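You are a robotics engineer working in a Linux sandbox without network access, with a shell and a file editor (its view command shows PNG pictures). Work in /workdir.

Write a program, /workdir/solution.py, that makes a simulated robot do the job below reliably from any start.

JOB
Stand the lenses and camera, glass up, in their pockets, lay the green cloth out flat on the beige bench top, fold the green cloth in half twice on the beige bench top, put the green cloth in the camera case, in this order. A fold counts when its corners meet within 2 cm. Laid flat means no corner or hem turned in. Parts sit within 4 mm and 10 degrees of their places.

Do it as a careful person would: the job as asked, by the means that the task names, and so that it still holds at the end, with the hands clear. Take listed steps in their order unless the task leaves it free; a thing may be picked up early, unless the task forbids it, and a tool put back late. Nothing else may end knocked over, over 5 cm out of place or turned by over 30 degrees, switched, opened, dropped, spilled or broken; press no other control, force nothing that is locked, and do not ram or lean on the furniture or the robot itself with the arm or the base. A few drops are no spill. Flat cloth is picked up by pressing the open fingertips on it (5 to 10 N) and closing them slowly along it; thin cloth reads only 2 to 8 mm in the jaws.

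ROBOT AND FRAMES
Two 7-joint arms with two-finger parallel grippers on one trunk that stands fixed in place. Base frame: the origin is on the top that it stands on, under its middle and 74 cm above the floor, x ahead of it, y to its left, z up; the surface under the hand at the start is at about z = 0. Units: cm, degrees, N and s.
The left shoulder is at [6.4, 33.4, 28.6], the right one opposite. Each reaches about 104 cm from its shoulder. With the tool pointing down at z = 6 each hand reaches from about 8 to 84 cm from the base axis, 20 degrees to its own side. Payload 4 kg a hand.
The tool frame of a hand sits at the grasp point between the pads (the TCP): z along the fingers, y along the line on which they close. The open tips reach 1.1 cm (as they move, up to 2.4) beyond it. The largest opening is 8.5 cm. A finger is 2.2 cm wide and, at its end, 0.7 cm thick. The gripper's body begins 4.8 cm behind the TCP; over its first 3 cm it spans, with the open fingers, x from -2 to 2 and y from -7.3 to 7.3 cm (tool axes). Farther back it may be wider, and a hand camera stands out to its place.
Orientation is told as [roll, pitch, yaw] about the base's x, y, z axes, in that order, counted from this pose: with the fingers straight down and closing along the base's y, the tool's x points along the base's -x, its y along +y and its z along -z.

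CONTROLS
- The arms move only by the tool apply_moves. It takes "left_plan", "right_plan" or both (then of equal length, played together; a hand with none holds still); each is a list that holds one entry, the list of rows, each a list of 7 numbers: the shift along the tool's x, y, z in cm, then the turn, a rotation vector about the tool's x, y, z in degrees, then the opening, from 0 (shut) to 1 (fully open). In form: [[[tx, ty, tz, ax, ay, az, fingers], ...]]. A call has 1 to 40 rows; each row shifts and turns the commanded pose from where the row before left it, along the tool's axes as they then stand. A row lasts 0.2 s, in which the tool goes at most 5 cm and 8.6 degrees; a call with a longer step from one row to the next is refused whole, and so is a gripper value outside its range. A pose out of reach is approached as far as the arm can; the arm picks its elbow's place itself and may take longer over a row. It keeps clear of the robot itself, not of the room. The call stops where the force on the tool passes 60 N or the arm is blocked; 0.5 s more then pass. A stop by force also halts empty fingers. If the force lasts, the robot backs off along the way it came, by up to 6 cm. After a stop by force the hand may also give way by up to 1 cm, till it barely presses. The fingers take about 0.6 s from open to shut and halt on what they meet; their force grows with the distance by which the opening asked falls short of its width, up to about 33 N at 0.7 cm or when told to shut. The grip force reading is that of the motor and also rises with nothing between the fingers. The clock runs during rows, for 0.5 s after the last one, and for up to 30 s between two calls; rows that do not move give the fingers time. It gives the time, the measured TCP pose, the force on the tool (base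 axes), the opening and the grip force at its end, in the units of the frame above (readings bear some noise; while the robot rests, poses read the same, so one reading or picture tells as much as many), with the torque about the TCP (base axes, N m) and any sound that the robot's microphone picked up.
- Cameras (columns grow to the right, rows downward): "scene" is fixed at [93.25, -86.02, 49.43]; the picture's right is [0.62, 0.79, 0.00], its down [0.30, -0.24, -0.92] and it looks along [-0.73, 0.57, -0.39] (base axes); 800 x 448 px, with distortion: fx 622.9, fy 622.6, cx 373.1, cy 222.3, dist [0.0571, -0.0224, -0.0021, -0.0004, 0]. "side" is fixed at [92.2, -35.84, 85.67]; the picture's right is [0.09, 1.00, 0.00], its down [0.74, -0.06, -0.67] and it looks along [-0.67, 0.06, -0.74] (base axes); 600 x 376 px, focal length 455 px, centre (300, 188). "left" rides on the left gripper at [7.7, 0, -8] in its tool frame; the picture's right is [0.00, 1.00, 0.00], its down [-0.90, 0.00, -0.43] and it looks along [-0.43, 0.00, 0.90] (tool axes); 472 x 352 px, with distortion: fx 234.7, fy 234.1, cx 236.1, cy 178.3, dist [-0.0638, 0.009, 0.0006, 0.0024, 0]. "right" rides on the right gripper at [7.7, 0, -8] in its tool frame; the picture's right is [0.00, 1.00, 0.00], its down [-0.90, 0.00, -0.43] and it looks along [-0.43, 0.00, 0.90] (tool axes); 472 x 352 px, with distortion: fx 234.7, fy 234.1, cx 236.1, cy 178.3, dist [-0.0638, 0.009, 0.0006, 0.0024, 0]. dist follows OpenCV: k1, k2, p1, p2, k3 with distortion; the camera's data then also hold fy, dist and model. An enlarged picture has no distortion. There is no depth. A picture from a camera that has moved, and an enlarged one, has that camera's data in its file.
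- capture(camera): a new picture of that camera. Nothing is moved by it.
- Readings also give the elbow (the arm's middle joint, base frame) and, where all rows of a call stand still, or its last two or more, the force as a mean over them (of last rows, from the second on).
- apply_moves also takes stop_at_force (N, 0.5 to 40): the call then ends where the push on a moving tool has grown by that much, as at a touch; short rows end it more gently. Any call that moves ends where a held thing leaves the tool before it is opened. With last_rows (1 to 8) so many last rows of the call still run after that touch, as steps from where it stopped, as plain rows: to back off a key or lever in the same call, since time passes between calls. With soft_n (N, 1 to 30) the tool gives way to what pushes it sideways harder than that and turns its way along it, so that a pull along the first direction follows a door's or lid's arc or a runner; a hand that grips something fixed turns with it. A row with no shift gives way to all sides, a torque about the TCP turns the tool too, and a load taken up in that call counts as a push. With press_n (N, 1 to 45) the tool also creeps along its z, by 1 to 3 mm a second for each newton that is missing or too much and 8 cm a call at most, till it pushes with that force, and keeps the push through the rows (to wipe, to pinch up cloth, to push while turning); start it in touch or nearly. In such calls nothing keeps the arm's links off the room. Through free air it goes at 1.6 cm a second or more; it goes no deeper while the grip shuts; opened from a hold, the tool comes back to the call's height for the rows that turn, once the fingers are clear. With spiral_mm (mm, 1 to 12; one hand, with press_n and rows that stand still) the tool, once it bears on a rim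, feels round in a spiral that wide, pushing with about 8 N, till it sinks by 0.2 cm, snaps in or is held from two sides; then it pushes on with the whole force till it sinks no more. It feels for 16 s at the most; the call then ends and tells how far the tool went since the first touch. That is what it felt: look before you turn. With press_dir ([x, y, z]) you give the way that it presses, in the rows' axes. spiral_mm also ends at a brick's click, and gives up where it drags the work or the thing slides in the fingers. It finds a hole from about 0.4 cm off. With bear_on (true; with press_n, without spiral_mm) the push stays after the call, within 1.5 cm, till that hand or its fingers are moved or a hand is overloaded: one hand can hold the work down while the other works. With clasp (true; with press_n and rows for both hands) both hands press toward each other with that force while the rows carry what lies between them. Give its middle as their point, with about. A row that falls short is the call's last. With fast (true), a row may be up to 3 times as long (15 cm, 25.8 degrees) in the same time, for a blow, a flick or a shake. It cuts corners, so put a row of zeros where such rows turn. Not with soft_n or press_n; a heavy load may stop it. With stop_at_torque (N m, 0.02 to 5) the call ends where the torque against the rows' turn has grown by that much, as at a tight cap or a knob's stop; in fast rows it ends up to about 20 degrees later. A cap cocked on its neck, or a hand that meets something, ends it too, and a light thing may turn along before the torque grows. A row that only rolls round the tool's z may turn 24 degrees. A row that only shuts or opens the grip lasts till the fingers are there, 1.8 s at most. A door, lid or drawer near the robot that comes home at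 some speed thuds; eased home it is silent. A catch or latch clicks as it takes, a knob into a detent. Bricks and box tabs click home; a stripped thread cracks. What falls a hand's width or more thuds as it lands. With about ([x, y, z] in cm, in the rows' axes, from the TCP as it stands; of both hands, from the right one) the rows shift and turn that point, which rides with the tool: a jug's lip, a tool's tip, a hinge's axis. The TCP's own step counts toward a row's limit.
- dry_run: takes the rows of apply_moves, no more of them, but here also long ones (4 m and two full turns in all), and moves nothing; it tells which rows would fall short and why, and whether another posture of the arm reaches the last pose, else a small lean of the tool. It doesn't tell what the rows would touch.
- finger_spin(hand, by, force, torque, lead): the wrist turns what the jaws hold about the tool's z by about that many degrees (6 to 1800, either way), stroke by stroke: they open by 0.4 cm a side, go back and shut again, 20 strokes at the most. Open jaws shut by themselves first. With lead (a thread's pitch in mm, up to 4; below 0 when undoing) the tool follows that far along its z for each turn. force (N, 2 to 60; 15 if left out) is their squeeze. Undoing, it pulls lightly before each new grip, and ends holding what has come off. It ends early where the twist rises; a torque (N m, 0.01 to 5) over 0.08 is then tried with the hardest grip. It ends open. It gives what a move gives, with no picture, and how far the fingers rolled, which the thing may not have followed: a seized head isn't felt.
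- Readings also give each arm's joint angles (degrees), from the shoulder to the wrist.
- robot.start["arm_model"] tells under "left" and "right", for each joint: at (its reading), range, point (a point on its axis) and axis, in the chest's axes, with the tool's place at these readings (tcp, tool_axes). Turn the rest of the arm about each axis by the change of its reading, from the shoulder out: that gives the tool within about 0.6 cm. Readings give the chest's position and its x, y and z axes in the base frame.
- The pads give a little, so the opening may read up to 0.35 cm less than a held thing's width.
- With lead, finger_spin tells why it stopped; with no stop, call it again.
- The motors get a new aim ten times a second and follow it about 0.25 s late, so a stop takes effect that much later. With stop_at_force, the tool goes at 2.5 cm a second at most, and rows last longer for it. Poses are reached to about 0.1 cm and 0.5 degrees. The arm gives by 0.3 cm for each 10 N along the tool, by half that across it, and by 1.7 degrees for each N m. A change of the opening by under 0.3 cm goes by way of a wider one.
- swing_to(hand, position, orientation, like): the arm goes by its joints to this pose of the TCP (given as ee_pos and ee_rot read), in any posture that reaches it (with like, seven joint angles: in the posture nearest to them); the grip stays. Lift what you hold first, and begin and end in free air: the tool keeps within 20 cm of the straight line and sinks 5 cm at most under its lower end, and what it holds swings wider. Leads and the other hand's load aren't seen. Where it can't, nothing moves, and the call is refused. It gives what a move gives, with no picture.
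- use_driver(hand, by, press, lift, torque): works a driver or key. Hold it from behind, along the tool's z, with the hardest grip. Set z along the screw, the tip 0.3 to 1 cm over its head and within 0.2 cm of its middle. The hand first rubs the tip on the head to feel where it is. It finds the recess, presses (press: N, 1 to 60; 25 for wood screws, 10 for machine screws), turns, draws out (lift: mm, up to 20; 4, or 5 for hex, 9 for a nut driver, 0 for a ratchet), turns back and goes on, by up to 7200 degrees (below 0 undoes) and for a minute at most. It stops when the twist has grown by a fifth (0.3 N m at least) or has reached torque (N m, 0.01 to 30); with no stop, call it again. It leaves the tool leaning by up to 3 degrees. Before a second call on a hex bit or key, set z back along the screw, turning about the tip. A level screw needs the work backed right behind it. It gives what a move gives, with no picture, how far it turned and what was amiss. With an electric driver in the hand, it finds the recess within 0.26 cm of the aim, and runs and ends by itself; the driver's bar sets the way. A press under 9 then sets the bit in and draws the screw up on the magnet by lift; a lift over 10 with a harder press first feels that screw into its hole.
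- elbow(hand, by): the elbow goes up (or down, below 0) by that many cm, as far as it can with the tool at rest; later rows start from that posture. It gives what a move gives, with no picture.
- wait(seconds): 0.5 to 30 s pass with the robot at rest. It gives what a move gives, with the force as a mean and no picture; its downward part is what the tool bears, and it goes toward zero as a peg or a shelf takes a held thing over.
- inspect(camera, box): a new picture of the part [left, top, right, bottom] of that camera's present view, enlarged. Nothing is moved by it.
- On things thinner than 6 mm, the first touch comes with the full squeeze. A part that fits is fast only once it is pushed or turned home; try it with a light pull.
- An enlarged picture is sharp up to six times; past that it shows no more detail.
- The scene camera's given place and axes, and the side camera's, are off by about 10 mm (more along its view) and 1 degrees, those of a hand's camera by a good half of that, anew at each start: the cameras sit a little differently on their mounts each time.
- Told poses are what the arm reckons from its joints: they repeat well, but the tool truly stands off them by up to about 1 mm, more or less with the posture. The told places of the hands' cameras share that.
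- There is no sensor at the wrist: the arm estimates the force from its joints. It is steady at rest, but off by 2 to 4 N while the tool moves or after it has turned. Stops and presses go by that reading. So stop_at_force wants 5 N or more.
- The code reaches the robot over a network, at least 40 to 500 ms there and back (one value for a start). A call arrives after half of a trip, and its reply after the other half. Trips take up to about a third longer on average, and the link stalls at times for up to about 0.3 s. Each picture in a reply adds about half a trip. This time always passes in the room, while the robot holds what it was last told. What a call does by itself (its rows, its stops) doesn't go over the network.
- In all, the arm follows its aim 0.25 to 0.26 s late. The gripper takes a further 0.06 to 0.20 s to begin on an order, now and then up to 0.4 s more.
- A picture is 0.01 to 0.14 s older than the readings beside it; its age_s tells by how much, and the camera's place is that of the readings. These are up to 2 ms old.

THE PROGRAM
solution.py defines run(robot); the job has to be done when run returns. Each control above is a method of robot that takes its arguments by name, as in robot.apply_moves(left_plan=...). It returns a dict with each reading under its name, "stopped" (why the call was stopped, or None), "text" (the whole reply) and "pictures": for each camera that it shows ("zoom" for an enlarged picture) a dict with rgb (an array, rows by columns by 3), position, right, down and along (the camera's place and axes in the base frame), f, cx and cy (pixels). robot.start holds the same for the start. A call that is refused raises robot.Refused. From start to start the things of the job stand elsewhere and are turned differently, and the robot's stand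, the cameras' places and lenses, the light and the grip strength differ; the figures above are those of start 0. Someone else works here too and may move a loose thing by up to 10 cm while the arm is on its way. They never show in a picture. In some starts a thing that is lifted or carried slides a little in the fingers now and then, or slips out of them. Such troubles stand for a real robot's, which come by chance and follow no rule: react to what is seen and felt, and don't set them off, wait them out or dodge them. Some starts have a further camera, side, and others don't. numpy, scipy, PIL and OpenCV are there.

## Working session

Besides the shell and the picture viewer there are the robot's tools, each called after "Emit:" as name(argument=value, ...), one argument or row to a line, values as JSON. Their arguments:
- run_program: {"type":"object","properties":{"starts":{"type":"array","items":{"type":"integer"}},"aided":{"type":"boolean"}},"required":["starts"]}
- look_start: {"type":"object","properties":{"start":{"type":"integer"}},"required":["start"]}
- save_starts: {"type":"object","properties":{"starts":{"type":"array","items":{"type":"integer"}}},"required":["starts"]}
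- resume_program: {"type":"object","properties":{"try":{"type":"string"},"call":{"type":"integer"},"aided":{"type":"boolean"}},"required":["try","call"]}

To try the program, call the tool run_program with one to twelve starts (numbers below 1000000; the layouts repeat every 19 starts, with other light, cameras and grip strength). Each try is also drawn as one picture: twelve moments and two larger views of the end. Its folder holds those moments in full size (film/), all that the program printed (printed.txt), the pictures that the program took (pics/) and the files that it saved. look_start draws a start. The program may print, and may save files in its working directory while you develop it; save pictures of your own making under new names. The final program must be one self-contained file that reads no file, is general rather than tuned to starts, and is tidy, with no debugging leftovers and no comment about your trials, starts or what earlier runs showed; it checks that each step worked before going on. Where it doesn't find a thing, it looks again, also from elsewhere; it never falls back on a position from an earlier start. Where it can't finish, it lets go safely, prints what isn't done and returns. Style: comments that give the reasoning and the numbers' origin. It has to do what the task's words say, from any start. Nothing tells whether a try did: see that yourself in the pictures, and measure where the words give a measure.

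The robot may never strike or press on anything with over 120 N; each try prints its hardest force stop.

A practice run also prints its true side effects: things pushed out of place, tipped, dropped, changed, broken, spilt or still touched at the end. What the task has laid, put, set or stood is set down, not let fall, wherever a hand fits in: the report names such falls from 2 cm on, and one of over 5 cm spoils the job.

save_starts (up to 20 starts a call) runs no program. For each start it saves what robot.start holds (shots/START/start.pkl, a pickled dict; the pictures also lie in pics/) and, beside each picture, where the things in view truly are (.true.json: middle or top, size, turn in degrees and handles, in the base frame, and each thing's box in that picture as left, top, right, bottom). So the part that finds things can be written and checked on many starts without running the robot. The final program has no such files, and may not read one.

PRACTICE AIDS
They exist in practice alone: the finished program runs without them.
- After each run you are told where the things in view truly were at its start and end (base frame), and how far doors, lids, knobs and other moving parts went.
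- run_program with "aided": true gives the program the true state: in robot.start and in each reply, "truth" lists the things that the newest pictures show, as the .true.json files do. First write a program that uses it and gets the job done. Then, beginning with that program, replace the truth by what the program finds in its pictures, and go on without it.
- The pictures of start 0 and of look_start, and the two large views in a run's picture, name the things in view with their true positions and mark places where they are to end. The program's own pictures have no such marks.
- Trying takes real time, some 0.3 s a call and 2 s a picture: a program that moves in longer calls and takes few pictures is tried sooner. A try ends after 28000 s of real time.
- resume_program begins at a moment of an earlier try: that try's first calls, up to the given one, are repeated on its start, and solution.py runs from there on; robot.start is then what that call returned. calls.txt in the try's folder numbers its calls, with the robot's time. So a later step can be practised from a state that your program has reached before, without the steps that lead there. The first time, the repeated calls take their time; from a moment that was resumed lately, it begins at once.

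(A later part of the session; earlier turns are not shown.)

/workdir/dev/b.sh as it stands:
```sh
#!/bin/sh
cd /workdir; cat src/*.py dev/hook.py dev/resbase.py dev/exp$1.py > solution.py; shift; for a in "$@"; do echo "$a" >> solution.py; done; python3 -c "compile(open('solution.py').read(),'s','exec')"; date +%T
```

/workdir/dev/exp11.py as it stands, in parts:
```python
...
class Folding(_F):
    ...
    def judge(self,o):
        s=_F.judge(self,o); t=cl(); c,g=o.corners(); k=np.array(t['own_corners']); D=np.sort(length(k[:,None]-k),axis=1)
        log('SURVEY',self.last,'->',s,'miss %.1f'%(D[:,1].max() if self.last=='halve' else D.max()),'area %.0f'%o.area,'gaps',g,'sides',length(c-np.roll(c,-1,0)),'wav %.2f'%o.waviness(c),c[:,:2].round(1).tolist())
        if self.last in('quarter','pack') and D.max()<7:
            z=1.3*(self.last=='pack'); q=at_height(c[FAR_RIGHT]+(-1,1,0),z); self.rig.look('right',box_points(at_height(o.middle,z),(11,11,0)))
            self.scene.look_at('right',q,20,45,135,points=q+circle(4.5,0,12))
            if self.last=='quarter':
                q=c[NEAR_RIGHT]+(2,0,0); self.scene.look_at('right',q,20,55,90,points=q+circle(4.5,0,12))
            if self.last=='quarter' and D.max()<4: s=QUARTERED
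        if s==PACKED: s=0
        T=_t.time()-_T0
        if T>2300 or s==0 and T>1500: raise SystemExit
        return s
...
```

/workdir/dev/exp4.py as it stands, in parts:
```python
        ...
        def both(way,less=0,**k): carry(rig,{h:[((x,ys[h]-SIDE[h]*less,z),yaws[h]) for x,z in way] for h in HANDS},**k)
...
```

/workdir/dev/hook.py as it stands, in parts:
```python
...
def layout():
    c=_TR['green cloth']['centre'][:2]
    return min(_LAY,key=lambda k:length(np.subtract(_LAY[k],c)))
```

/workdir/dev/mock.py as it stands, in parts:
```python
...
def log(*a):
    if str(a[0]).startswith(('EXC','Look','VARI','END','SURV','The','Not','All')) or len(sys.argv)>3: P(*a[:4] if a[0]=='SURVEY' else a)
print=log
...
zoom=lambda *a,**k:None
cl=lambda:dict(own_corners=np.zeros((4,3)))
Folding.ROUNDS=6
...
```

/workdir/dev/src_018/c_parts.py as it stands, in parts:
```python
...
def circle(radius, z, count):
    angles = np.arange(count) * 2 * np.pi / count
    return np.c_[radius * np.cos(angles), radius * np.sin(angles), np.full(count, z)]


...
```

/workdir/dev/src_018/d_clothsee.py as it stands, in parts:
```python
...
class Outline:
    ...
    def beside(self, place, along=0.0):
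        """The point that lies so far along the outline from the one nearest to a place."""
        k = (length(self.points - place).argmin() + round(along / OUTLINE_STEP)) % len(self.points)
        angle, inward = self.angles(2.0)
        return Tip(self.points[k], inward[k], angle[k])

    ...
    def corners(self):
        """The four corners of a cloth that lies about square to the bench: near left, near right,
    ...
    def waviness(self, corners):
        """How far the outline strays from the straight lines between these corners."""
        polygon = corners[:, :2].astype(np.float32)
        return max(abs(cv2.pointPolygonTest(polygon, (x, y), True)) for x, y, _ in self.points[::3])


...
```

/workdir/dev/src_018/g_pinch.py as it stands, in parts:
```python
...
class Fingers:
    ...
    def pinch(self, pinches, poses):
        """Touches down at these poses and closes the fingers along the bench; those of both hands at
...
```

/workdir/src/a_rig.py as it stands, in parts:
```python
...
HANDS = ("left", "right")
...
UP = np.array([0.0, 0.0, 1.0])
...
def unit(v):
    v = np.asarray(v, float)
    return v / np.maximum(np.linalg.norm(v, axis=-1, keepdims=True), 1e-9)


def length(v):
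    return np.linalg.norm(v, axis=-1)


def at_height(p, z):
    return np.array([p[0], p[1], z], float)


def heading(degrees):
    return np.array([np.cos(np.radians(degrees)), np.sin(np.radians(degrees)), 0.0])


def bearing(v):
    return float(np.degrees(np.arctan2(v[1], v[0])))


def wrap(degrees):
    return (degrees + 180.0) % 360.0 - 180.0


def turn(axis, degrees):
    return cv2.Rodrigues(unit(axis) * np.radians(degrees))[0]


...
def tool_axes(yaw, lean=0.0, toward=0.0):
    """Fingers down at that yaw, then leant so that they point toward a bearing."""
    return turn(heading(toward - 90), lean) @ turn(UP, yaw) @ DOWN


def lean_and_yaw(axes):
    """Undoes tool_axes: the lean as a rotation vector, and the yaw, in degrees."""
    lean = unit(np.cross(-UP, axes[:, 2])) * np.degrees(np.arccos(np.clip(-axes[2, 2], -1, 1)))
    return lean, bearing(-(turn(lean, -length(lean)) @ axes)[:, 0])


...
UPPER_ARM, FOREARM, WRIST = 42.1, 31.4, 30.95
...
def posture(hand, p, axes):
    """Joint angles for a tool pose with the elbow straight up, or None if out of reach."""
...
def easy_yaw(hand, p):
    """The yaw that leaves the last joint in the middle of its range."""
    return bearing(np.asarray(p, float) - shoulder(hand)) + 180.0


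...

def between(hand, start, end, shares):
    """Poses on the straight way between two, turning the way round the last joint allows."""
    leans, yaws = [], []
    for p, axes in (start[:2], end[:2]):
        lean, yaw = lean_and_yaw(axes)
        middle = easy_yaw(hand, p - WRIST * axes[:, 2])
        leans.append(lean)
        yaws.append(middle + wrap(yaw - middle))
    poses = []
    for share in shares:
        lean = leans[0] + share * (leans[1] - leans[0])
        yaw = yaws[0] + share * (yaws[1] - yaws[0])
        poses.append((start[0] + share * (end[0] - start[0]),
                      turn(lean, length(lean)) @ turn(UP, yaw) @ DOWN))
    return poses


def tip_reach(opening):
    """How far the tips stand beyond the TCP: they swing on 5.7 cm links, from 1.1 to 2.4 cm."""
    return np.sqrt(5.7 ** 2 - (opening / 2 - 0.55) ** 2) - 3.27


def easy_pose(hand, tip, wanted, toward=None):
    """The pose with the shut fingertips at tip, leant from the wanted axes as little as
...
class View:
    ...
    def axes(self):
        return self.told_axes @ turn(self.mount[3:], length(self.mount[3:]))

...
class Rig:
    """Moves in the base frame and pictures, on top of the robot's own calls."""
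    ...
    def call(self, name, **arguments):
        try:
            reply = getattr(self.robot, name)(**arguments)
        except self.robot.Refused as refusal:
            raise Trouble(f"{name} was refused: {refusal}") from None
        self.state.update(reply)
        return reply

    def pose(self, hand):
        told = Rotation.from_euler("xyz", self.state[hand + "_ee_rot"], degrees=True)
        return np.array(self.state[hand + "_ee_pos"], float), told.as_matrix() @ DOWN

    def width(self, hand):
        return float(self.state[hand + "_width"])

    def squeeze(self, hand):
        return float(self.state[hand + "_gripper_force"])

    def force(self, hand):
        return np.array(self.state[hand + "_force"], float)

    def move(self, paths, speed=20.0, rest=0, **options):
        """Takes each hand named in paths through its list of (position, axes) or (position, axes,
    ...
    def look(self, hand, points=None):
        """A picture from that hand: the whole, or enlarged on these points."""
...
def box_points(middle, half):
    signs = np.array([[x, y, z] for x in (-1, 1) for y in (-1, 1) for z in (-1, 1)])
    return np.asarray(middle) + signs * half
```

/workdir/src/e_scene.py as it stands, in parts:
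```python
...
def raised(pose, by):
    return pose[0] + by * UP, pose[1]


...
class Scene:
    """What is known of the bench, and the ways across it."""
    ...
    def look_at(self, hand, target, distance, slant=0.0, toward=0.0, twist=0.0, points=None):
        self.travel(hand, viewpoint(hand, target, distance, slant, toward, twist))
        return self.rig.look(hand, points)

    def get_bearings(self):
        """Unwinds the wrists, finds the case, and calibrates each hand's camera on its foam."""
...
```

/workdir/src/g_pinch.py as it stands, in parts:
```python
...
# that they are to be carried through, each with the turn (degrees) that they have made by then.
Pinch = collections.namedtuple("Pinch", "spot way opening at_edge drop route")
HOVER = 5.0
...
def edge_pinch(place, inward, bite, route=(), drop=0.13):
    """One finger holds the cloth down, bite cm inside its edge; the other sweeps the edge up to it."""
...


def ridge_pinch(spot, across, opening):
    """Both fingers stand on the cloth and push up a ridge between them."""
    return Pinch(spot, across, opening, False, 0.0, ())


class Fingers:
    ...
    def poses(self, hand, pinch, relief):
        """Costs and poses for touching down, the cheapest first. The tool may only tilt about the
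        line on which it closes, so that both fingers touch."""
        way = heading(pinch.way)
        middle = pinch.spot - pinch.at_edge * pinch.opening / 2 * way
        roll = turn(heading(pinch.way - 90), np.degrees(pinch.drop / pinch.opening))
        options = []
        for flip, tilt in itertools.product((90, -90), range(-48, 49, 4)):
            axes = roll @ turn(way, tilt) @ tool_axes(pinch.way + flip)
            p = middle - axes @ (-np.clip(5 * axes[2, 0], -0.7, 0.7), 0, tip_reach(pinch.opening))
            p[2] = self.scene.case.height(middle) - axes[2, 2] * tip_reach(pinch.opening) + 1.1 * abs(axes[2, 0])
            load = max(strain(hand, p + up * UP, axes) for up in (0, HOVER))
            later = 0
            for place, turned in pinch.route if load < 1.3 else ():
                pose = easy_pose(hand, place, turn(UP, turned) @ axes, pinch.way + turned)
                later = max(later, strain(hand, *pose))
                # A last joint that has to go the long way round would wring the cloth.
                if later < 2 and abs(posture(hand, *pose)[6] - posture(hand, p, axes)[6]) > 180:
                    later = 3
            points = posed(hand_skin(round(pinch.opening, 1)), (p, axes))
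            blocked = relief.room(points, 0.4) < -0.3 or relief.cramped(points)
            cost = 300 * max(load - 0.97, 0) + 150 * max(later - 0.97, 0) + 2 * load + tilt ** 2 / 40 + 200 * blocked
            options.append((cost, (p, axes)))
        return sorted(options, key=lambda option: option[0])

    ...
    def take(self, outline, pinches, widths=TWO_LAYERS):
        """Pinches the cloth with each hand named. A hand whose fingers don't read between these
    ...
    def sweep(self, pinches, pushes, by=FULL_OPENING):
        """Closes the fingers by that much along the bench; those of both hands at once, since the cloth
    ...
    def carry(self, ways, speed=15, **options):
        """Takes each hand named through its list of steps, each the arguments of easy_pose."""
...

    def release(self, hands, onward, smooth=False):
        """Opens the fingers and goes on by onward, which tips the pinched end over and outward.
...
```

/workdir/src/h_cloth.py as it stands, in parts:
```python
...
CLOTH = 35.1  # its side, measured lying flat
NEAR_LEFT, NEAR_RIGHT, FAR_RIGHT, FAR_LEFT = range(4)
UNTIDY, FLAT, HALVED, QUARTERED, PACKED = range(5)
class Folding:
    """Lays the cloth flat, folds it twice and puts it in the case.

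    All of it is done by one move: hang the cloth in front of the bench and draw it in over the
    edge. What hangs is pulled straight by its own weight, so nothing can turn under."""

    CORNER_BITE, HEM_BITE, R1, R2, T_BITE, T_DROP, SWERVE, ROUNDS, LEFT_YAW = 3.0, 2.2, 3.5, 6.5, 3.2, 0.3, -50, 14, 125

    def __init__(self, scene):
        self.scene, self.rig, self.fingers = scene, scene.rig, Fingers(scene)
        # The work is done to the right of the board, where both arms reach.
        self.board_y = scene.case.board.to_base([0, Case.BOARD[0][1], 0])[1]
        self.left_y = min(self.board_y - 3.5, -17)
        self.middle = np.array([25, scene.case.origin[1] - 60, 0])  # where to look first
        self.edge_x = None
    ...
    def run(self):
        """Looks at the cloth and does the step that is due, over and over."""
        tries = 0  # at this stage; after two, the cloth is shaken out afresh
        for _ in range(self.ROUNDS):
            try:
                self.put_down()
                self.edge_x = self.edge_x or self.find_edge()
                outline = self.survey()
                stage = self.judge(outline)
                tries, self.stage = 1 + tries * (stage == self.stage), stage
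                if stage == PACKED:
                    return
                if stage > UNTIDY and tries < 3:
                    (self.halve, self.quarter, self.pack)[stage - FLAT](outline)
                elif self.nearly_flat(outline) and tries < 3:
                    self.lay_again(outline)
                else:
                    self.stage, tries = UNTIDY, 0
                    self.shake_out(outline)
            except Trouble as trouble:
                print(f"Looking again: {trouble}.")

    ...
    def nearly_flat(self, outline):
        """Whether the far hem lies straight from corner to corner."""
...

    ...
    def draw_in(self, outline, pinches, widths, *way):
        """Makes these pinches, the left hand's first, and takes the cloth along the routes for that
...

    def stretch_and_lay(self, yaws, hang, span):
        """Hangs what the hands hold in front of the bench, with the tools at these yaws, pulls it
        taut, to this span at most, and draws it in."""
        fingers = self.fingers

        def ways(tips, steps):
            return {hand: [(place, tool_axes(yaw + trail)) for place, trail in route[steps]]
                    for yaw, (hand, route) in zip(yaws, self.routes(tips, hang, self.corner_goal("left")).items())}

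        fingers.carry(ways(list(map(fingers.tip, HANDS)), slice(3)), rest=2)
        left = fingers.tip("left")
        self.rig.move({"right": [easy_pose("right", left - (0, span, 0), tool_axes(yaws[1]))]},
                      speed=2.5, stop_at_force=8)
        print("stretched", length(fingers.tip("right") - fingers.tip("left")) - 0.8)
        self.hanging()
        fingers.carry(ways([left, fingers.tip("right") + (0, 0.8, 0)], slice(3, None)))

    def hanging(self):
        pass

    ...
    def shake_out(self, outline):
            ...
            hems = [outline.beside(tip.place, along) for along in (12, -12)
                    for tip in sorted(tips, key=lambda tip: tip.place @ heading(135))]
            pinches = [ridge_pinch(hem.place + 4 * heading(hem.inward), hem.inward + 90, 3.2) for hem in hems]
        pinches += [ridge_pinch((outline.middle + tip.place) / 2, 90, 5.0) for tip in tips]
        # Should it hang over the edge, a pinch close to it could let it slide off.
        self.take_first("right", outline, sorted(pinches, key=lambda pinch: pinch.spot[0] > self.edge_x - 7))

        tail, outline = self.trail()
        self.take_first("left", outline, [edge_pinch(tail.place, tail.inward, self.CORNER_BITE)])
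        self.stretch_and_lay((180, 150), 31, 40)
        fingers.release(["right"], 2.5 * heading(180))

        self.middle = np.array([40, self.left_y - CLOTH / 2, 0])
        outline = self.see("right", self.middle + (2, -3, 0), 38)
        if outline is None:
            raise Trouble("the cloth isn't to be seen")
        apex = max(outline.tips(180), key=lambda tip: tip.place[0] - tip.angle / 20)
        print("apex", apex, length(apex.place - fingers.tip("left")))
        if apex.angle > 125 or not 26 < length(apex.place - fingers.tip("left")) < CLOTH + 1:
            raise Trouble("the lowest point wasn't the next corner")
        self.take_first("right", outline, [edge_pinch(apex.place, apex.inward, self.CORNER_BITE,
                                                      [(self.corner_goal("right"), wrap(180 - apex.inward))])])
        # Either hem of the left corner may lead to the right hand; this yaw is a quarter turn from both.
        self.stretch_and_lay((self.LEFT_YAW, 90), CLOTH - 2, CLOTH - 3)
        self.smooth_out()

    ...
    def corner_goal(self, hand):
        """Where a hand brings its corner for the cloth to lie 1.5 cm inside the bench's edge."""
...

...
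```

```bash
cd /workdir; cp -r src dev/src_019; python3 - <<'E'
import re
p='src/h_cloth.py'; s=open(p).read()
old=s[s.index('    def stretch_and_lay('):s.index('    def hanging(self):')]
new='''    def hang_out(self, yaws, hang, span):
        """Hangs what the hands hold in front of the bench, with the tools at these yaws, and pulls it
        taut, to this span at most."""
        fingers = self.fingers
        self.follow(list(map(fingers.tip, HANDS)), yaws, hang, slice(3), rest=2)
        self.rig.move({"right": [easy_pose("right", fingers.tip("left") - (0, span, 0), tool_axes(yaws[1]))]},
                      speed=2.5, stop_at_force=10)
        print("stretched", length(fingers.tip("right") - fingers.tip("left")))
        self.hanging()

    def follow(self, tips, yaws, hang, steps, **options):
        """Takes the hands, with the tools at these yaws, through some steps of the way to corner_goal."""
        routes = self.routes(tips, hang, self.corner_goal("left"))
        self.fingers.carry({hand: [(place, tool_axes(yaw + trail)) for place, trail in routes[hand][steps]]
                            for yaw, hand in zip(yaws, HANDS)}, **options)

    def untwisted_yaw(self):
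        """Either hem of the left corner may be the one that leads to the right hand. It leaves the fingers
        at one side, so it slackens when that side is turned toward the right hand."""
        tip, pulls = self.fingers.tip("left"), {}
        for yaw in (225, 135):
            self.fingers.carry({"left": [(tip, tool_axes(yaw))]}, rest=3)
            pulls[yaw] = self.rig.force("right")[1]
        print("pulls", pulls, self.rig.force("left"))
        return 225 if pulls[225] < pulls[135] else 45

'''
s=s.replace(old,new)
s=s.replace('''        self.stretch_and_lay((180, 150), 31, 40)
''','''        self.hang_out((180, 150), 31, 40)
        self.follow([fingers.tip("left"), fingers.tip("right") + (0, 0.8, 0)], (180, 150), 31, slice(3, None))
''')
s=s.replace('''        # Either hem of the left corner may lead to the right hand; this yaw is a quarter turn from both.
        self.stretch_and_lay((self.LEFT_YAW, 90), CLOTH - 2, CLOTH - 3)
''','''        self.hang_out((180, 90), CLOTH - 2, CLOTH - 1.4)
        left = fingers.tip("left")
        self.follow([left, left - (0, CLOTH - 3.4, 0)], (self.untwisted_yaw(), self.RIGHT_YAW), CLOTH - 2, slice(2, None))
''')
s=s.replace("edge_pinch(tail.place, tail.inward, self.CORNER_BITE)","edge_pinch(tail.place, tail.inward, self.CORNER_BITE + 0.2)")
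s=s.replace("ROUNDS, LEFT_YAW = 3.0, 2.2, 3.5, 6.5, 3.2, 0.3, -50, 14, 125","ROUNDS, RIGHT_YAW = 2.4, 2.2, 3.5, 6.5, 3.0, 0.3, -50, 14, 135")
open(p,'w').write(s)
p='src/g_pinch.py'; s=open(p).read()
s=s.replace('''Pinch = collections.namedtuple("Pinch", "spot way opening at_edge drop route")''','''Pinch = collections.namedtuple("Pinch", "spot way opening at_edge drop route upright", defaults=(False,))''')
s=s.replace("for flip, tilt in itertools.product((90, -90), range(-48, 49, 4)):","for flip, tilt in itertools.product((90, -90), [0] if pinch.upright else range(-48, 49, 4)):")
s=s.replace("tilt ** 2 / 40","tilt ** 2 / (20 if pinch.at_edge else 40)")
open(p,'w').write(s)
E
cat > dev/exp12.py <<'E'

def _rep(self,tag):
    self.rig.call('capture',camera='scene'); t=cl()
    log('HELD',tag,[self.tip(h).round(2).tolist() for h in HANDS])
_G=Fingers
class Fingers(_G):
    MORE=0; AGAIN=0; LOOK=False
    def touch_down(self,pinches,poses):
        p=_G.touch_down(self,pinches,poses); return {h:v+self.MORE for h,v in p.items()}
    def peek(self):
        if self.LOOK: self.rig.look('right',box_points(self.tip('right')+UP,3.5))
    def close(self,pinches,pushes):
        rig=self.rig
        if self.AGAIN and min(p.opening for p in pinches.values())>4.5:
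            self.sweep(pinches,pushes); log('first',[(rig.width(h),rig.squeeze(h)) for h in pinches]); self.peek()
            poses={}
            for h in pinches:
                p,a=rig.pose(h); poses[h]=p+(tip_reach(0)-tip_reach(self.AGAIN))*a[:,2],a
            rig.move({h:[(*raised(rig.pose(h),0.2),1.2)] for h in pinches},rest=1)
            pinches={h:p._replace(opening=self.AGAIN) for h,p in pinches.items()}
            pushes=self.touch_down(pinches,poses)
        _G.close(self,pinches,pushes); self.peek()
_F=Folding
class Folding(_F):
    ROUNDS=30; last='heap'; n=0; m=0
    def hanging(self):
        self.hn=getattr(self,'hn',0)+1
        if self.last in('quarter','pack') and self.hn==2:
            zoom(self.rig,sum(map(self.fingers.tip,HANDS))/2-7*UP,22,tag=self.last); log('HELD','hang',[self.fingers.tip(h).round(2).tolist() for h in HANDS])
    def judge(self,o):
        f=self.fingers; f.MORE=f.AGAIN=f.LOOK=self.hn=0
        s=_F.judge(self,o); t=cl(); c,g=o.corners(); k=np.array(t['own_corners']); D=np.sort(length(k[:,None]-k),axis=1)
        log('SURVEY',self.last,'->',s,'miss %.1f'%(D[:,1].max() if self.last=='halve' else D.max()),'area %.0f'%o.area,'gaps',g,'sides',length(c-np.roll(c,-1,0)),'wav %.2f'%o.waviness(c),c[:,:2].round(1).tolist())
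        if self.last in('quarter','pack') and D.max()<7:
            z=1.3*(self.last=='pack'); q=at_height(c[FAR_RIGHT]+(-1,1,0),z)
            self.scene.look_at('right',q,20,45,135,points=q+circle(4.5,0,12))
            if self.last=='quarter': s=QUARTERED if D.max()<2.8 else 0
        if s==PACKED: s=0
        T=_t.time()-_T0
        if T>TMAX or s==0 and T>TMAX-(1000 if self.last in('quarter','pack') or not self.nearly_flat(o) else 600): raise SystemExit
        return s
    def shake_out(self,o):
        Folding.last='shake_out'; self.m+=1; self.RIGHT_YAW=(135,100)[(KEY//4+self.m)%2]; log('VARIANT',self.RIGHT_YAW); _F.shake_out(self,o)
    def quarter(self,outline):
        Folding.last='quarter'; rig,fingers=self.rig,self.fingers; fingers.LOOK=True
        v=('wide','edge','hard','twice')[(KEY+self.n)%4]; self.n+=1; log('VARIANT',v)
        c=outline.corners()[0]
        t=unit(c[NEAR_LEFT]+c[FAR_LEFT]-c[NEAR_RIGHT]-c[FAR_RIGHT]); trail=bearing(t); u=heading(trail+90)
        spine,hem=c[:2].mean(0),c[2:].mean(0); spine=spine+0.7*((hem-spine)@t)*t
        spine,hem=[end+((outline.beside(end).place-end)@u)*u for end in (spine,hem)]
        R=dict(wide=8.3,edge=5.5,hard=6.5,twice=5.5)[v]; fingers.MORE=7*(v=='hard'); fingers.AGAIN=4.0*(v=='twice'); total=R+fingers.AGAIN
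        pinches=[ridge_pinch(spine-2.2*u,trail,R),ridge_pinch(hem+2.2*u,trail,R)._replace(upright=True)]
        way=((CLOTH-total)/2,(self.edge_x-18,self.left_y-1.5,1.8))
        if v!='edge':
            self.draw_in(outline,pinches,(0.225,0.6),*way)
        else:
            pinches=[ridge_pinch(spine-2.2*u+0.3*t,trail,R),edge_pinch(hem+0.8*t,trail+90,3.0,drop=0.2)._replace(upright=True)]
            routes=self.routes([p.spot for p in pinches],*way)
            fingers.take(outline,{hand:pinch._replace(route=[(place,tr-route[0][1]) for place,tr in (*route[:3:2],route[-1])]*(hand=='left')) for pinch,(hand,route) in zip(pinches,routes.items())},(0.225,0.6))
            routes=self.routes([fingers.tip('left'),fingers.tip('right')-0.5*t],*way)
            ways={hand:[(place,turn(UP,tr-route[0][1])@rig.pose(hand)[1],tr) for place,tr in route] for hand,route in routes.items()}
            for i,(place,a,tr) in enumerate(ways['right']):
                k=(0,0,0,0,0.3,1,1,1)[i]
                ways['right'][i]=(place+(1-k)*1.65*UP+k*np.array([-2.2,0,0.5]),turn(heading(-90),40*k)@a,tr)
            fingers.carry({hand:steps[:1] for hand,steps in ways.items()},speed=12,rest=1); self.hanging()
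            fingers.carry({hand:steps[1:3] for hand,steps in ways.items()},rest=2); self.hanging()
            fingers.carry({hand:steps[3:] for hand,steps in ways.items()})
        self.middle=at_height(sum(map(fingers.tip,HANDS))/2+(CLOTH/4-total/2,0,0),0)
        fingers.release(HANDS,(2+total/7+0.3*max(total-6.5,0))*heading(180))
def _w(n):
    def f(self,*a):
        Folding.last=n; return getattr(_F,n)(self,*a)
    setattr(Folding,n,f)
for n in 'pack lay_again halve'.split(): _w(n)
def go(robot):
    global KEY
    for t in robot.start.get('truth',[]):
        if 'centre' in t: _TR[t['name']]=t
    KEY=layout()
    rig=Rig(robot); scene=Scene(rig); scene.get_bearings(); f=Folding(scene)
    f.run(); log('END',f.stage)
TMAX=2000
E
dev/b.sh 12; cd dev; export OMP_NUM_THREADS=1; (python3 mock.py -9 0 v | grep -v "^   #" | cut -c1-420 | tail -32) & (python3 mock.py -9 1 v >/tmp/m1.txt); wait; grep -v "^   #" /tmp/m1.txt | cut -c1-1220 | sed -n '/VARIANT edge/,$p' | head -30
```

```text
10:09:41
  ! 68 ['take', 'touch_down', 'touch_down', 'glide'] {'left': (np.float64(1.04), array([ 32., -36.,   2.]), array([ 75.,  59.,   0.,  75.,  38.,  21., -58.]))} gap 1.9 room 0.7
  ! 69 ['draw_in', 'take', 'touch_down', 'touch_down'] {'left': (np.float64(1.04), array([ 32., -36.,   2.]), array([ 75.,  59.,   0.,  75.,  38.,  21., -58.]))} gap 1.9 room 0.7
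  ! 70 ['draw_in', 'take', 'touch_down', 'touch_down'] {} gap 1.9 room 0.7
  ! 71 ['take', 'close', 'close', 'sweep'] {'left': (np.float64(1.05), array([ 32., -36.,   3.]), array([ 75.,  57.,   0.,  76.,  38.,  21., -58.]))} gap 1.9 room 0.2
  ! 72 ['draw_in', 'take', 'close', 'close'] {'left': (np.float64(1.05), array([ 32., -36.,   4.]), array([ 75.,  57.,   0.,  76.,  37.,  22., -57.]))} gap 2.5 room 1.3
pinch left 0.25 30.0 [ 32.51 -36.78   2.48]
pinch right 0.25 30.0 [ 40.48 -46.28   1.9 ]
  ! 73 ['quarter', 'draw_in', 'carry', 'glide'] {'left': (np.float64(1.02), array([ 32., -36.,   7.]), array([ 74.,  54.,   0.,  76.,  32.,  23., -52.]))} gap 2.5 room 4.0
HELD hang [[62.5, -26.0, 17.4], [62.5, -38.41, 17.4]]
SURVEY quarter -> 3
take {'left': Pinch(spot=array([ 40.9 , -25.54,   0.  ]), way=-3.268496584496461e-13, opening=4.4, at_edge=True, drop=0.3, route=[(array([ 40.9 , -25.54,  19.55]), 0.0), (array([62.5 , -2.4 , 22.55]), 2.5579538487363607e-13), (array([33.55, -2.4 ,  3.3 ]), 2.5579538487363607e-13)], upright=False), 'right': Pinch(spot=array([ 40.9 , -38.74,   0.  ]), way=-3.268496584496461e-13, opening=4.4, at_edge=True, drop=0.3, rou
pinch left 0.25 30.0 [ 40.89 -26.21   2.2 ]
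pinch right 0.25 30.0 [ 40.88 -38.08   2.28]
HELD hang [[62.5, -2.4, 22.55], [62.5, -14.27, 22.55]]
SURVEY pack -> 4
VARIANT 135
take {'right': Pinch(spot=array([45.15, -5.05,  0.  ]), way=np.float64(270.0), opening=3.2, at_edge=False, drop=0.0, route=(), upright=False)} 0.9393020067113373 [(array([ 0., -0.,  0.]), 180.0)]
pinch right 0.25 30.0 [45.15 -5.05  3.2 ]
tail Tip(place=array([ 50.93, -33.55,   0.  ]), inward=np.float64(197.04482313419268), angle=np.float64(75.20304148761119))
take {'left': Pinch(spot=array([ 48.44, -34.31,   0.  ]), way=np.float64(197.04482313419268), opening=4.0, at_edge=True, drop=0.13, route=(), upright=False)} 21.657531582591854 [(array([-19.65,  -4.16,   0.  ]), 107.37319187306491)]
pinch left 0.25 30.0 [ 48.64 -34.94   2.28]
  roll 111 left -70
stretched 40.0
apex Tip(place=array([ 38.04, -57.04,   0.  ]), inward=np.float64(225.1871848843473), angle=np.float64(93.5720378662181)) 34.30933431524034
take {'right': Pinch(spot=array([ 36.35, -58.74,   0.  ]), way=np.float64(225.1871848843473), opening=3.8, at_edge=True, drop=0.13, route=[(array([ 22.5, -57.6,   1.8]), np.float64(-45.18718488434729))], upright=False)} 1.4129222606051066 [(array([-1.39,  1.38,  0.  ]), 135.1871848843473)]
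pinch right 0.25 30.0 [ 36.35 -58.74   1.9 ]
stretched 33.7
  roll 125 left 90
pulls {225: np.float64(0.0), 135: np.float64(0.0)} [0. 0. 0.]
  roll 126 left 90
  ! 128 ['shake_out', 'smooth_out', 'rel', 'release'] {'left': (np.float64(1.11), array([ 17., -26.,   3.]), array([ 80.,  45.,   0., 103.,  18.,   7.,  37.]))} gap 2.0 room 0.2
END 0
VARIANT edge
take {'left': Pinch(spot=array([ 32.36, -36.13,   0.  ]), way=39.999999999999865, opening=5.5, at_edge=False, drop=0.0, route=[(array([ 32.36, -36.13,  18.8 ]), 0.0), (array([ 62.5, -26. ,  18.8]), -42.34687429248726), (array([ 39.5, -26. ,   1.8]), -42.34687429248726)], upright=False), 'right': Pinch(spot=array([ 40.58, -45.16,   0.  ]), way=129.99999999999986, opening=4.4, at_edge=True, drop=0.2, route=[], upright=True)} 45.38201659484265 [(array([-21.45, -18.  ,   0.  ]), 129.99999999999986), (array([ 2.  ,  1.67, -0.  ]), -140.00000000000014)]
pinch left 0.25 30.0 [ 32.75 -36.61   2.42]
pinch right 0.25 30.0 [ 40.58 -45.16   1.9 ]
  ! 73 ['run', 'quarter', 'carry', 'glide'] {} gap 1.5 room 3.9
  ! 74 ['run', 'quarter', 'carry', 'glide'] {} gap 1.3 room 18.2
HELD hang [[62.5, -26.0, 18.8], [62.5, -37.58, 20.45]]
  ! 75 ['run', 'quarter', 'carry', 'glide'] {} gap 1.4 room 1.3
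SURVEY quarter -> 3
take {'left': Pinch(spot=array([ 41.02, -25.51,   0.  ]), way=-10.755255216377762, opening=4.4, at_edge=True, drop=0.3, route=[(array([ 41.02, -25.51,  19.55]), 0.0), (array([62.5 , -2.4 , 22.55]), 10.755255216377748), (array([33.55, -2.4 ,  3.3 ]), 10.755255216377748)], upright=False), 'right': Pinch(spot=array([ 38.56, -38.47,   0.  ]), way=-10.755255216377762, opening=4.4, at_edge=True, drop=0.3, route=[(array([ 38.56, -38.47,  19.55]), 0.0), (array([ 62.5 , -15.6 ,  22.55]), 10.755255216377748), (array([ 33.55, -15.6 ,   3.3 ]), 10.755255216377748)], upright=False)} 41.90333426562235 [(array([-16.44,  -0.75,   0.  ]), 78.69550915307974), (array([18.96, -7.42,  0.  ]), 79.9338301650332)]
pinch left 0.25 30.0 [ 40.88 -26.16   2.2 ]
pinch right 0.25 30.0 [ 38.66 -37.82   2.28]
HELD hang [[62.5, -2.4, 22.55], [62.5, -14.27, 22.55]]
SURVEY pack -> 4
VARIANT 135
take {'right': Pinch(spot=array([45.15, -5.05,  0.  ]), way=np.float64(270.0), opening=3.2, at_edge=False, drop=0.0, route=(), upright=False)} 0.9393020067113388 [(array([ 0., -0.,  0.]), 180.0)]
pinch right 0.25 30.0 [45.15 -5.05  3.2 ]
tail Tip(place=array([ 50.93, -33.55,   0.  ]), inward=np.float64(197.04482313419268), angle=np.float64(75.20304148761119))
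take {'left': Pinch(spot=array([ 48.44, -34.31,   0.  ]), way=np.float64(197.04482313419268), opening=4.0, at_edge=True, drop=0.13, route=(), upright=False)} 21.657531582591854 [(array([-19.65,  -4.16,   0.  ]), 107.37319187306491)]
pinch left 0.25 30.0 [ 48.64 -34.94   2.28]
  roll 111 left -70
stretched 40.0
apex Tip(place=array([ 38.04, -57.04,   0.  ]), inward=np.float64(225.18718488434743), angle=np.float64(93.57203786621838)) 34.309334315240335
take {'right': Pinch(spot=array([ 36.35, -58.74,   0.  ]), way=np.float64(225.18718488434743), opening=3.8, at_edge=True, drop=0.13, route=[(array([ 22.5, -57.6,   1.8]), np.float64(-45.18718488434743))], upright=False)} 1.4129222606051057 [(array([-1.39,  1.38,  0.  ]), 135.18718488434743)]
pinch right 0.25 30.0 [ 36.35 -58.74   1.9 ]
stretched 33.7
  roll 125 left 90
pulls {225: np.float64(0.0), 135: np.float64(0.0)} [0. 0. 0.]
  roll 126 left 90
  ! 128 ['shake_out', 'smooth_out', 'rel', 'release'] {'left': (np.float64(1.11), array([ 17., -26.,   3.]), array([ 80.,  45.,   0., 103.,  18.,   7.,  37.]))} gap 2.0 room 0.2
```

```bash
cd /workdir; dev/b.sh 12 "_u=Folding.untwisted_yaw" "Folding.untwisted_yaw=lambda s:(_u(s),225)[1]"; cd dev; export OMP_NUM_THREADS=1; (python3 mock.py -9 3 v >/tmp/m0.txt) & (python3 mock.py 21 2 v >/tmp/m1.txt); wait; for f in /tmp/m0.txt /tmp/m1.txt; do grep -v "^   #" $f | sed -E 's/^take.*\} /take /' | cut -c1-220 | grep -v "^pinch\|^tail\|^apex" | sed '/SURVEY pack/q'; echo; done
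```

```text
10:10:04
SURVEY heap -> 0
VARIANT 100
take 0.979822757207943 [(array([-0.54,  1.6 ,  0.  ]), 108.6926186571612)]
take 21.657531582591865 [(array([-19.65,  -4.16,   0.  ]), 107.37319187306468)]
  roll 18 left -70
stretched 40.0
take 1.2302921450751831 [(array([ 0.05,  1.96, -0.  ]), 88.54907297973199)]
  ! 29 ['hang_out', 'follow', 'carry', 'glide'] {'left': (np.float64(1.03), array([ 22., -26.,  22.]), array([  75.,   36.,    0.,   73.,    0.,   59., -125.]))} gap 4.4 room 4.1
stretched 33.7
  roll 32 left 90
pulls {225: np.float64(0.0), 135: np.float64(0.0)} [0. 0. 0.]
  roll 33 left -90
  ! 35 ['shake_out', 'smooth_out', 'rel', 'release'] {'left': (np.float64(1.13), array([ 17., -26.,   3.]), array([  80.,   46.,    0.,  100.,   10.,   12., -134.]))} gap 4.7 room 0.2
  ! 36 ['survey', 'make_room', 'travel', 'glide'] {'left': (np.float64(1.08), array([ 17., -25.,  13.]), array([  80.,   34.,    0.,  103.,    8.,   16., -132.]))} gap 4.7 room 9.1
SURVEY shake_out -> 0
take 10.055342269999123 [(array([-12.  ,   2.04,   0.  ]), 90.2174855346309), (array([-0.  ,  2.07,  0.  ]), 90.00000000000057)]
  ! 49 ['lay_again', 'smooth_out', 'rel', 'release'] {'left': (np.float64(1.04), array([ 18., -25.,   3.]), array([ 75.,  46.,   0., 102., -34.,  10.,  48.]))} gap 4.9 room 0.2
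SURVEY lay_again -> 1
take 2.6760258205241056 [(array([ 0., -0.,  0.]), 89.99999999999986), (array([ 0., -0.,  0.]), 89.99999999999986)]
SURVEY halve -> 2
VARIANT twice
take 66.50114808904603 [(array([-24.51, -20.57,   0.  ]), 129.99999999999994), (array([ 0., -0.,  0.]), 129.99999999999994)]
  ! 67 ['take', 'approach', 'travel', 'glide'] {'left': (np.float64(1.05), array([ 32., -36.,   7.]), array([ 75.,  54.,   0.,  75.,  32.,  25., -51.]))} gap 2.3 room 5.0
  ! 68 ['take', 'touch_down', 'touch_down', 'glide'] {'left': (np.float64(1.05), array([ 32., -36.,   3.]), array([ 75.,  58.,   0.,  76.,  38.,  21., -58.]))} gap 2.3 room 0.7
  ! 69 ['draw_in', 'take', 'touch_down', 'touch_down'] {'left': (np.float64(1.05), array([ 32., -36.,   3.]), array([ 75.,  58.,   0.,  76.,  38.,  21., -58.]))} gap 2.3 room 0.7
  ! 71 ['draw_in', 'take', 'close', 'sweep'] {'left': (np.float64(1.05), array([ 32., -36.,   3.]), array([ 75.,  57.,   0.,  76.,  38.,  21., -58.]))} gap 2.3 room 0.5
first [(0.25, 30.0), (0.25, 30.0)]
  ! 72 ['quarter', 'draw_in', 'take', 'close'] {'left': (np.float64(1.05), array([ 32., -36.,   4.]), array([ 75.,  57.,   0.,  76.,  38.,  21., -58.]))} gap 2.5 room 0.9
  ! 73 ['close', 'touch_down', 'touch_down', 'glide'] {'left': (np.float64(1.05), array([ 32., -36.,   4.]), array([ 75.,  57.,   0.,  76.,  38.,  21., -57.]))} gap 2.4 room 1.1
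  ! 74 ['take', 'close', 'touch_down', 'touch_down'] {'left': (np.float64(1.05), array([ 32., -36.,   4.]), array([ 75.,  57.,   0.,  76.,  37.,  22., -57.]))} gap 2.4 room 1.4
  ! 76 ['take', 'close', 'close', 'sweep'] {'left': (np.float64(1.05), array([ 32., -36.,   4.]), array([ 75.,  57.,   0.,  76.,  37.,  22., -57.]))} gap 2.4 room 1.3
  ! 77 ['draw_in', 'take', 'close', 'close'] {'left': (np.float64(1.05), array([ 32., -36.,   5.]), array([ 75.,  56.,   0.,  76.,  36.,  22., -56.]))} gap 2.5 room 2.0
HELD hang [[62.5, -26.0, 16.8], [62.5, -38.41, 16.8]]
SURVEY quarter -> 3
take 41.66722355498843 [(array([-16.01,  -3.8 ,   0.  ]), 89.45076436945682), (array([20.01, -3.75,  0.  ]), 90.6890853814103)]
HELD hang [[62.5, -2.4, 22.55], [62.5, -14.27, 22.55]]
SURVEY pack -> 4

SURVEY heap -> 0
VARIANT 100
take 1.6606924219062442 [(array([-0.54,  1.6 ,  0.  ]), 108.69261865716118)]
take 4.982706335693133 [(array([-8.19, -0.58,  0.  ]), 107.17504615465312)]
  roll 18 left -72
stretched 40.0
take 1.3755715522960084 [(array([ 0.05,  1.96, -0.  ]), 88.5490729797319)]
stretched 33.7
  roll 32 left 90
pulls {225: np.float64(0.0), 135: np.float64(0.0)} [0. 0. 0.]
  roll 33 left -90
SURVEY shake_out -> 0
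take 2.792475597458256 [(array([-0.  ,  2.07,  0.  ]), 90.00000000000001), (array([-0.  ,  2.07,  0.  ]), 90.00000000000001)]
SURVEY lay_again -> 1
take 2.7953440395385325 [(array([ 0., -0.,  0.]), 89.9999999999999), (array([ 0., -0.,  0.]), 89.9999999999999)]
SURVEY halve -> 2
VARIANT hard
take 36.05997827841581 [(array([-27.58, -23.14,   0.  ]), -49.9999999999997), (array([ 0., -0.,  0.]), 130.00000000000028)]
  ! 73 ['quarter', 'draw_in', 'carry', 'glide'] {'left': (np.float64(1.36), array([ 32., -28.,   9.]), array([ 68.,  44.,   0., 101., 149.,   4.,  10.]))} gap 7.4 room 4.0
  roll 74 left -293
  ! 74 ['quarter', 'draw_in', 'carry', 'glide'] {'left': (np.float64(1.47), array([ 43., -24.,  20.]), array([ 68.,  36.,   0., 101.,  96.,  23., 179.]))} gap 5.4 room 17.1
HELD hang [[62.5, -18.5, 18.3], [62.5, -30.93, 18.3]]
SURVEY quarter -> 3
take 42.24880984712121 [(array([-12.01,  -3.85,   0.  ]), 89.58924973038857), (array([24.02, -3.68,  0.  ]), 90.8306659522741)]
HELD hang [[62.5, 27.6, 22.55], [62.5, 15.72, 22.55]]
SURVEY pack -> 4
```

```bash
cd /workdir; python3 - <<'E'
p='src/a_rig.py'; s=open(p).read()
old=s[s.index('def between('):s.index('    poses = []\n    for share in shares')]
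new='''def unwound(hand, p, axes):
    """lean_and_yaw, with the yaw counted on from the one that is easiest on the last joint."""
    lean, yaw = lean_and_yaw(axes)
    middle = easy_yaw(hand, p - WRIST * axes[:, 2])
    return lean, middle + wrap(yaw - middle)


def between(hand, start, end, shares):
    """Poses on the straight way between two, turning the way round the last joint allows."""
    leans, yaws = zip(unwound(hand, *start[:2]), unwound(hand, *end[:2]))
'''
s=s.replace(old,new); open(p,'w').write(s)
p='src/g_pinch.py'; s=open(p).read()
s=s.replace('''                if later < 2 and abs(posture(hand, *pose)[6] - posture(hand, p, axes)[6]) > 180:''','''                if abs(unwound(hand, *pose)[1] - unwound(hand, p, axes)[1] - turned) > 180:''')
open(p,'w').write(s)
E
dev/b.sh 12; cd dev; export OMP_NUM_THREADS=1; cat > mk.sh <<'E'
#!/bin/bash
# mk.sh "CY LAY" "CY LAY" [from-pattern]
export OMP_NUM_THREADS=1; cd /workdir/dev
(python3 mock.py $1 v >/tmp/m0.txt 2>&1) & (python3 mock.py $2 v >/tmp/m1.txt 2>&1); wait
for f in /tmp/m0.txt /tmp/m1.txt; do grep -v "^   #" $f | sed -E 's/^take.*\} /take /; s/np.float64//g; s/array//g' | cut -c1-200 | grep -v "^pinch\|^tail\|^apex\|^HELD\|^stret" | sed '/SURVEY pack/q' | sed -n "/${3:-SURVEY}/,\$p"; echo; done
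E
chmod +x mk.sh; ./mk.sh "21 2" "21 0" "SURVEY halve"; ./mk.sh "21 1" "21 3" "SURVEY halve"
```

```text
10:10:35
SURVEY halve -> 2
VARIANT hard
take 43.953339757900295 [(([-27.58, -23.14,   0.  ]), 130.0000000000002), (([ 0., -0.,  0.]), 130.0000000000002)]
SURVEY quarter -> 3
take 42.24878946989598 [(([-12.01,  -3.85,   0.  ]), 89.58924973037955), (([24.02, -3.68,  0.  ]), 90.83066595226508)]
SURVEY pack -> 4

SURVEY halve -> 2
VARIANT wide
take 47.612556416446935 [(([-27.58, -23.14,   0.  ]), 130.0000000000002), (([ 0., -0.,  0.]), 130.0000000000002)]
SURVEY quarter -> 3
take 42.2487894698959 [(([-12.01,  -3.85,   0.  ]), 89.58924973038012), (([24.02, -3.68,  0.  ]), 90.83066595226563)]
SURVEY pack -> 4

SURVEY halve -> 2
VARIANT edge
take 32.1896744507155 [(([-21.45, -18.  ,   0.  ]), 130.0000000000002), (([ 2.  ,  1.67, -0.  ]), -139.99999999999983)]
  ! 73 ['run', 'quarter', 'carry', 'glide'] {} gap 1.4 room 3.9
  ! 74 ['run', 'quarter', 'carry', 'glide'] {} gap 1.2 room 18.3
  ! 75 ['run', 'quarter', 'carry', 'glide'] {} gap 1.4 room 1.3
SURVEY quarter -> 3
take 53.72092126514529 [(([-8.59, -2.32,  0.  ]), 78.97146820871284), (([26.86, -8.76,  0.  ]), 80.2191062317651)]
SURVEY pack -> 4

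SURVEY halve -> 2
VARIANT twice
take 43.58672721049582 [(([-27.58, -23.14,   0.  ]), 130.0000000000002), (([ 0., -0.,  0.]), 130.0000000000002)]
first [(0.25, 30.0), (0.25, 30.0)]
SURVEY quarter -> 3
take 42.24880984712136 [(([-12.01,  -3.85,   0.  ]), 89.58924973038053), (([24.02, -3.68,  0.  ]), 90.83066595226605)]
SURVEY pack -> 4
```

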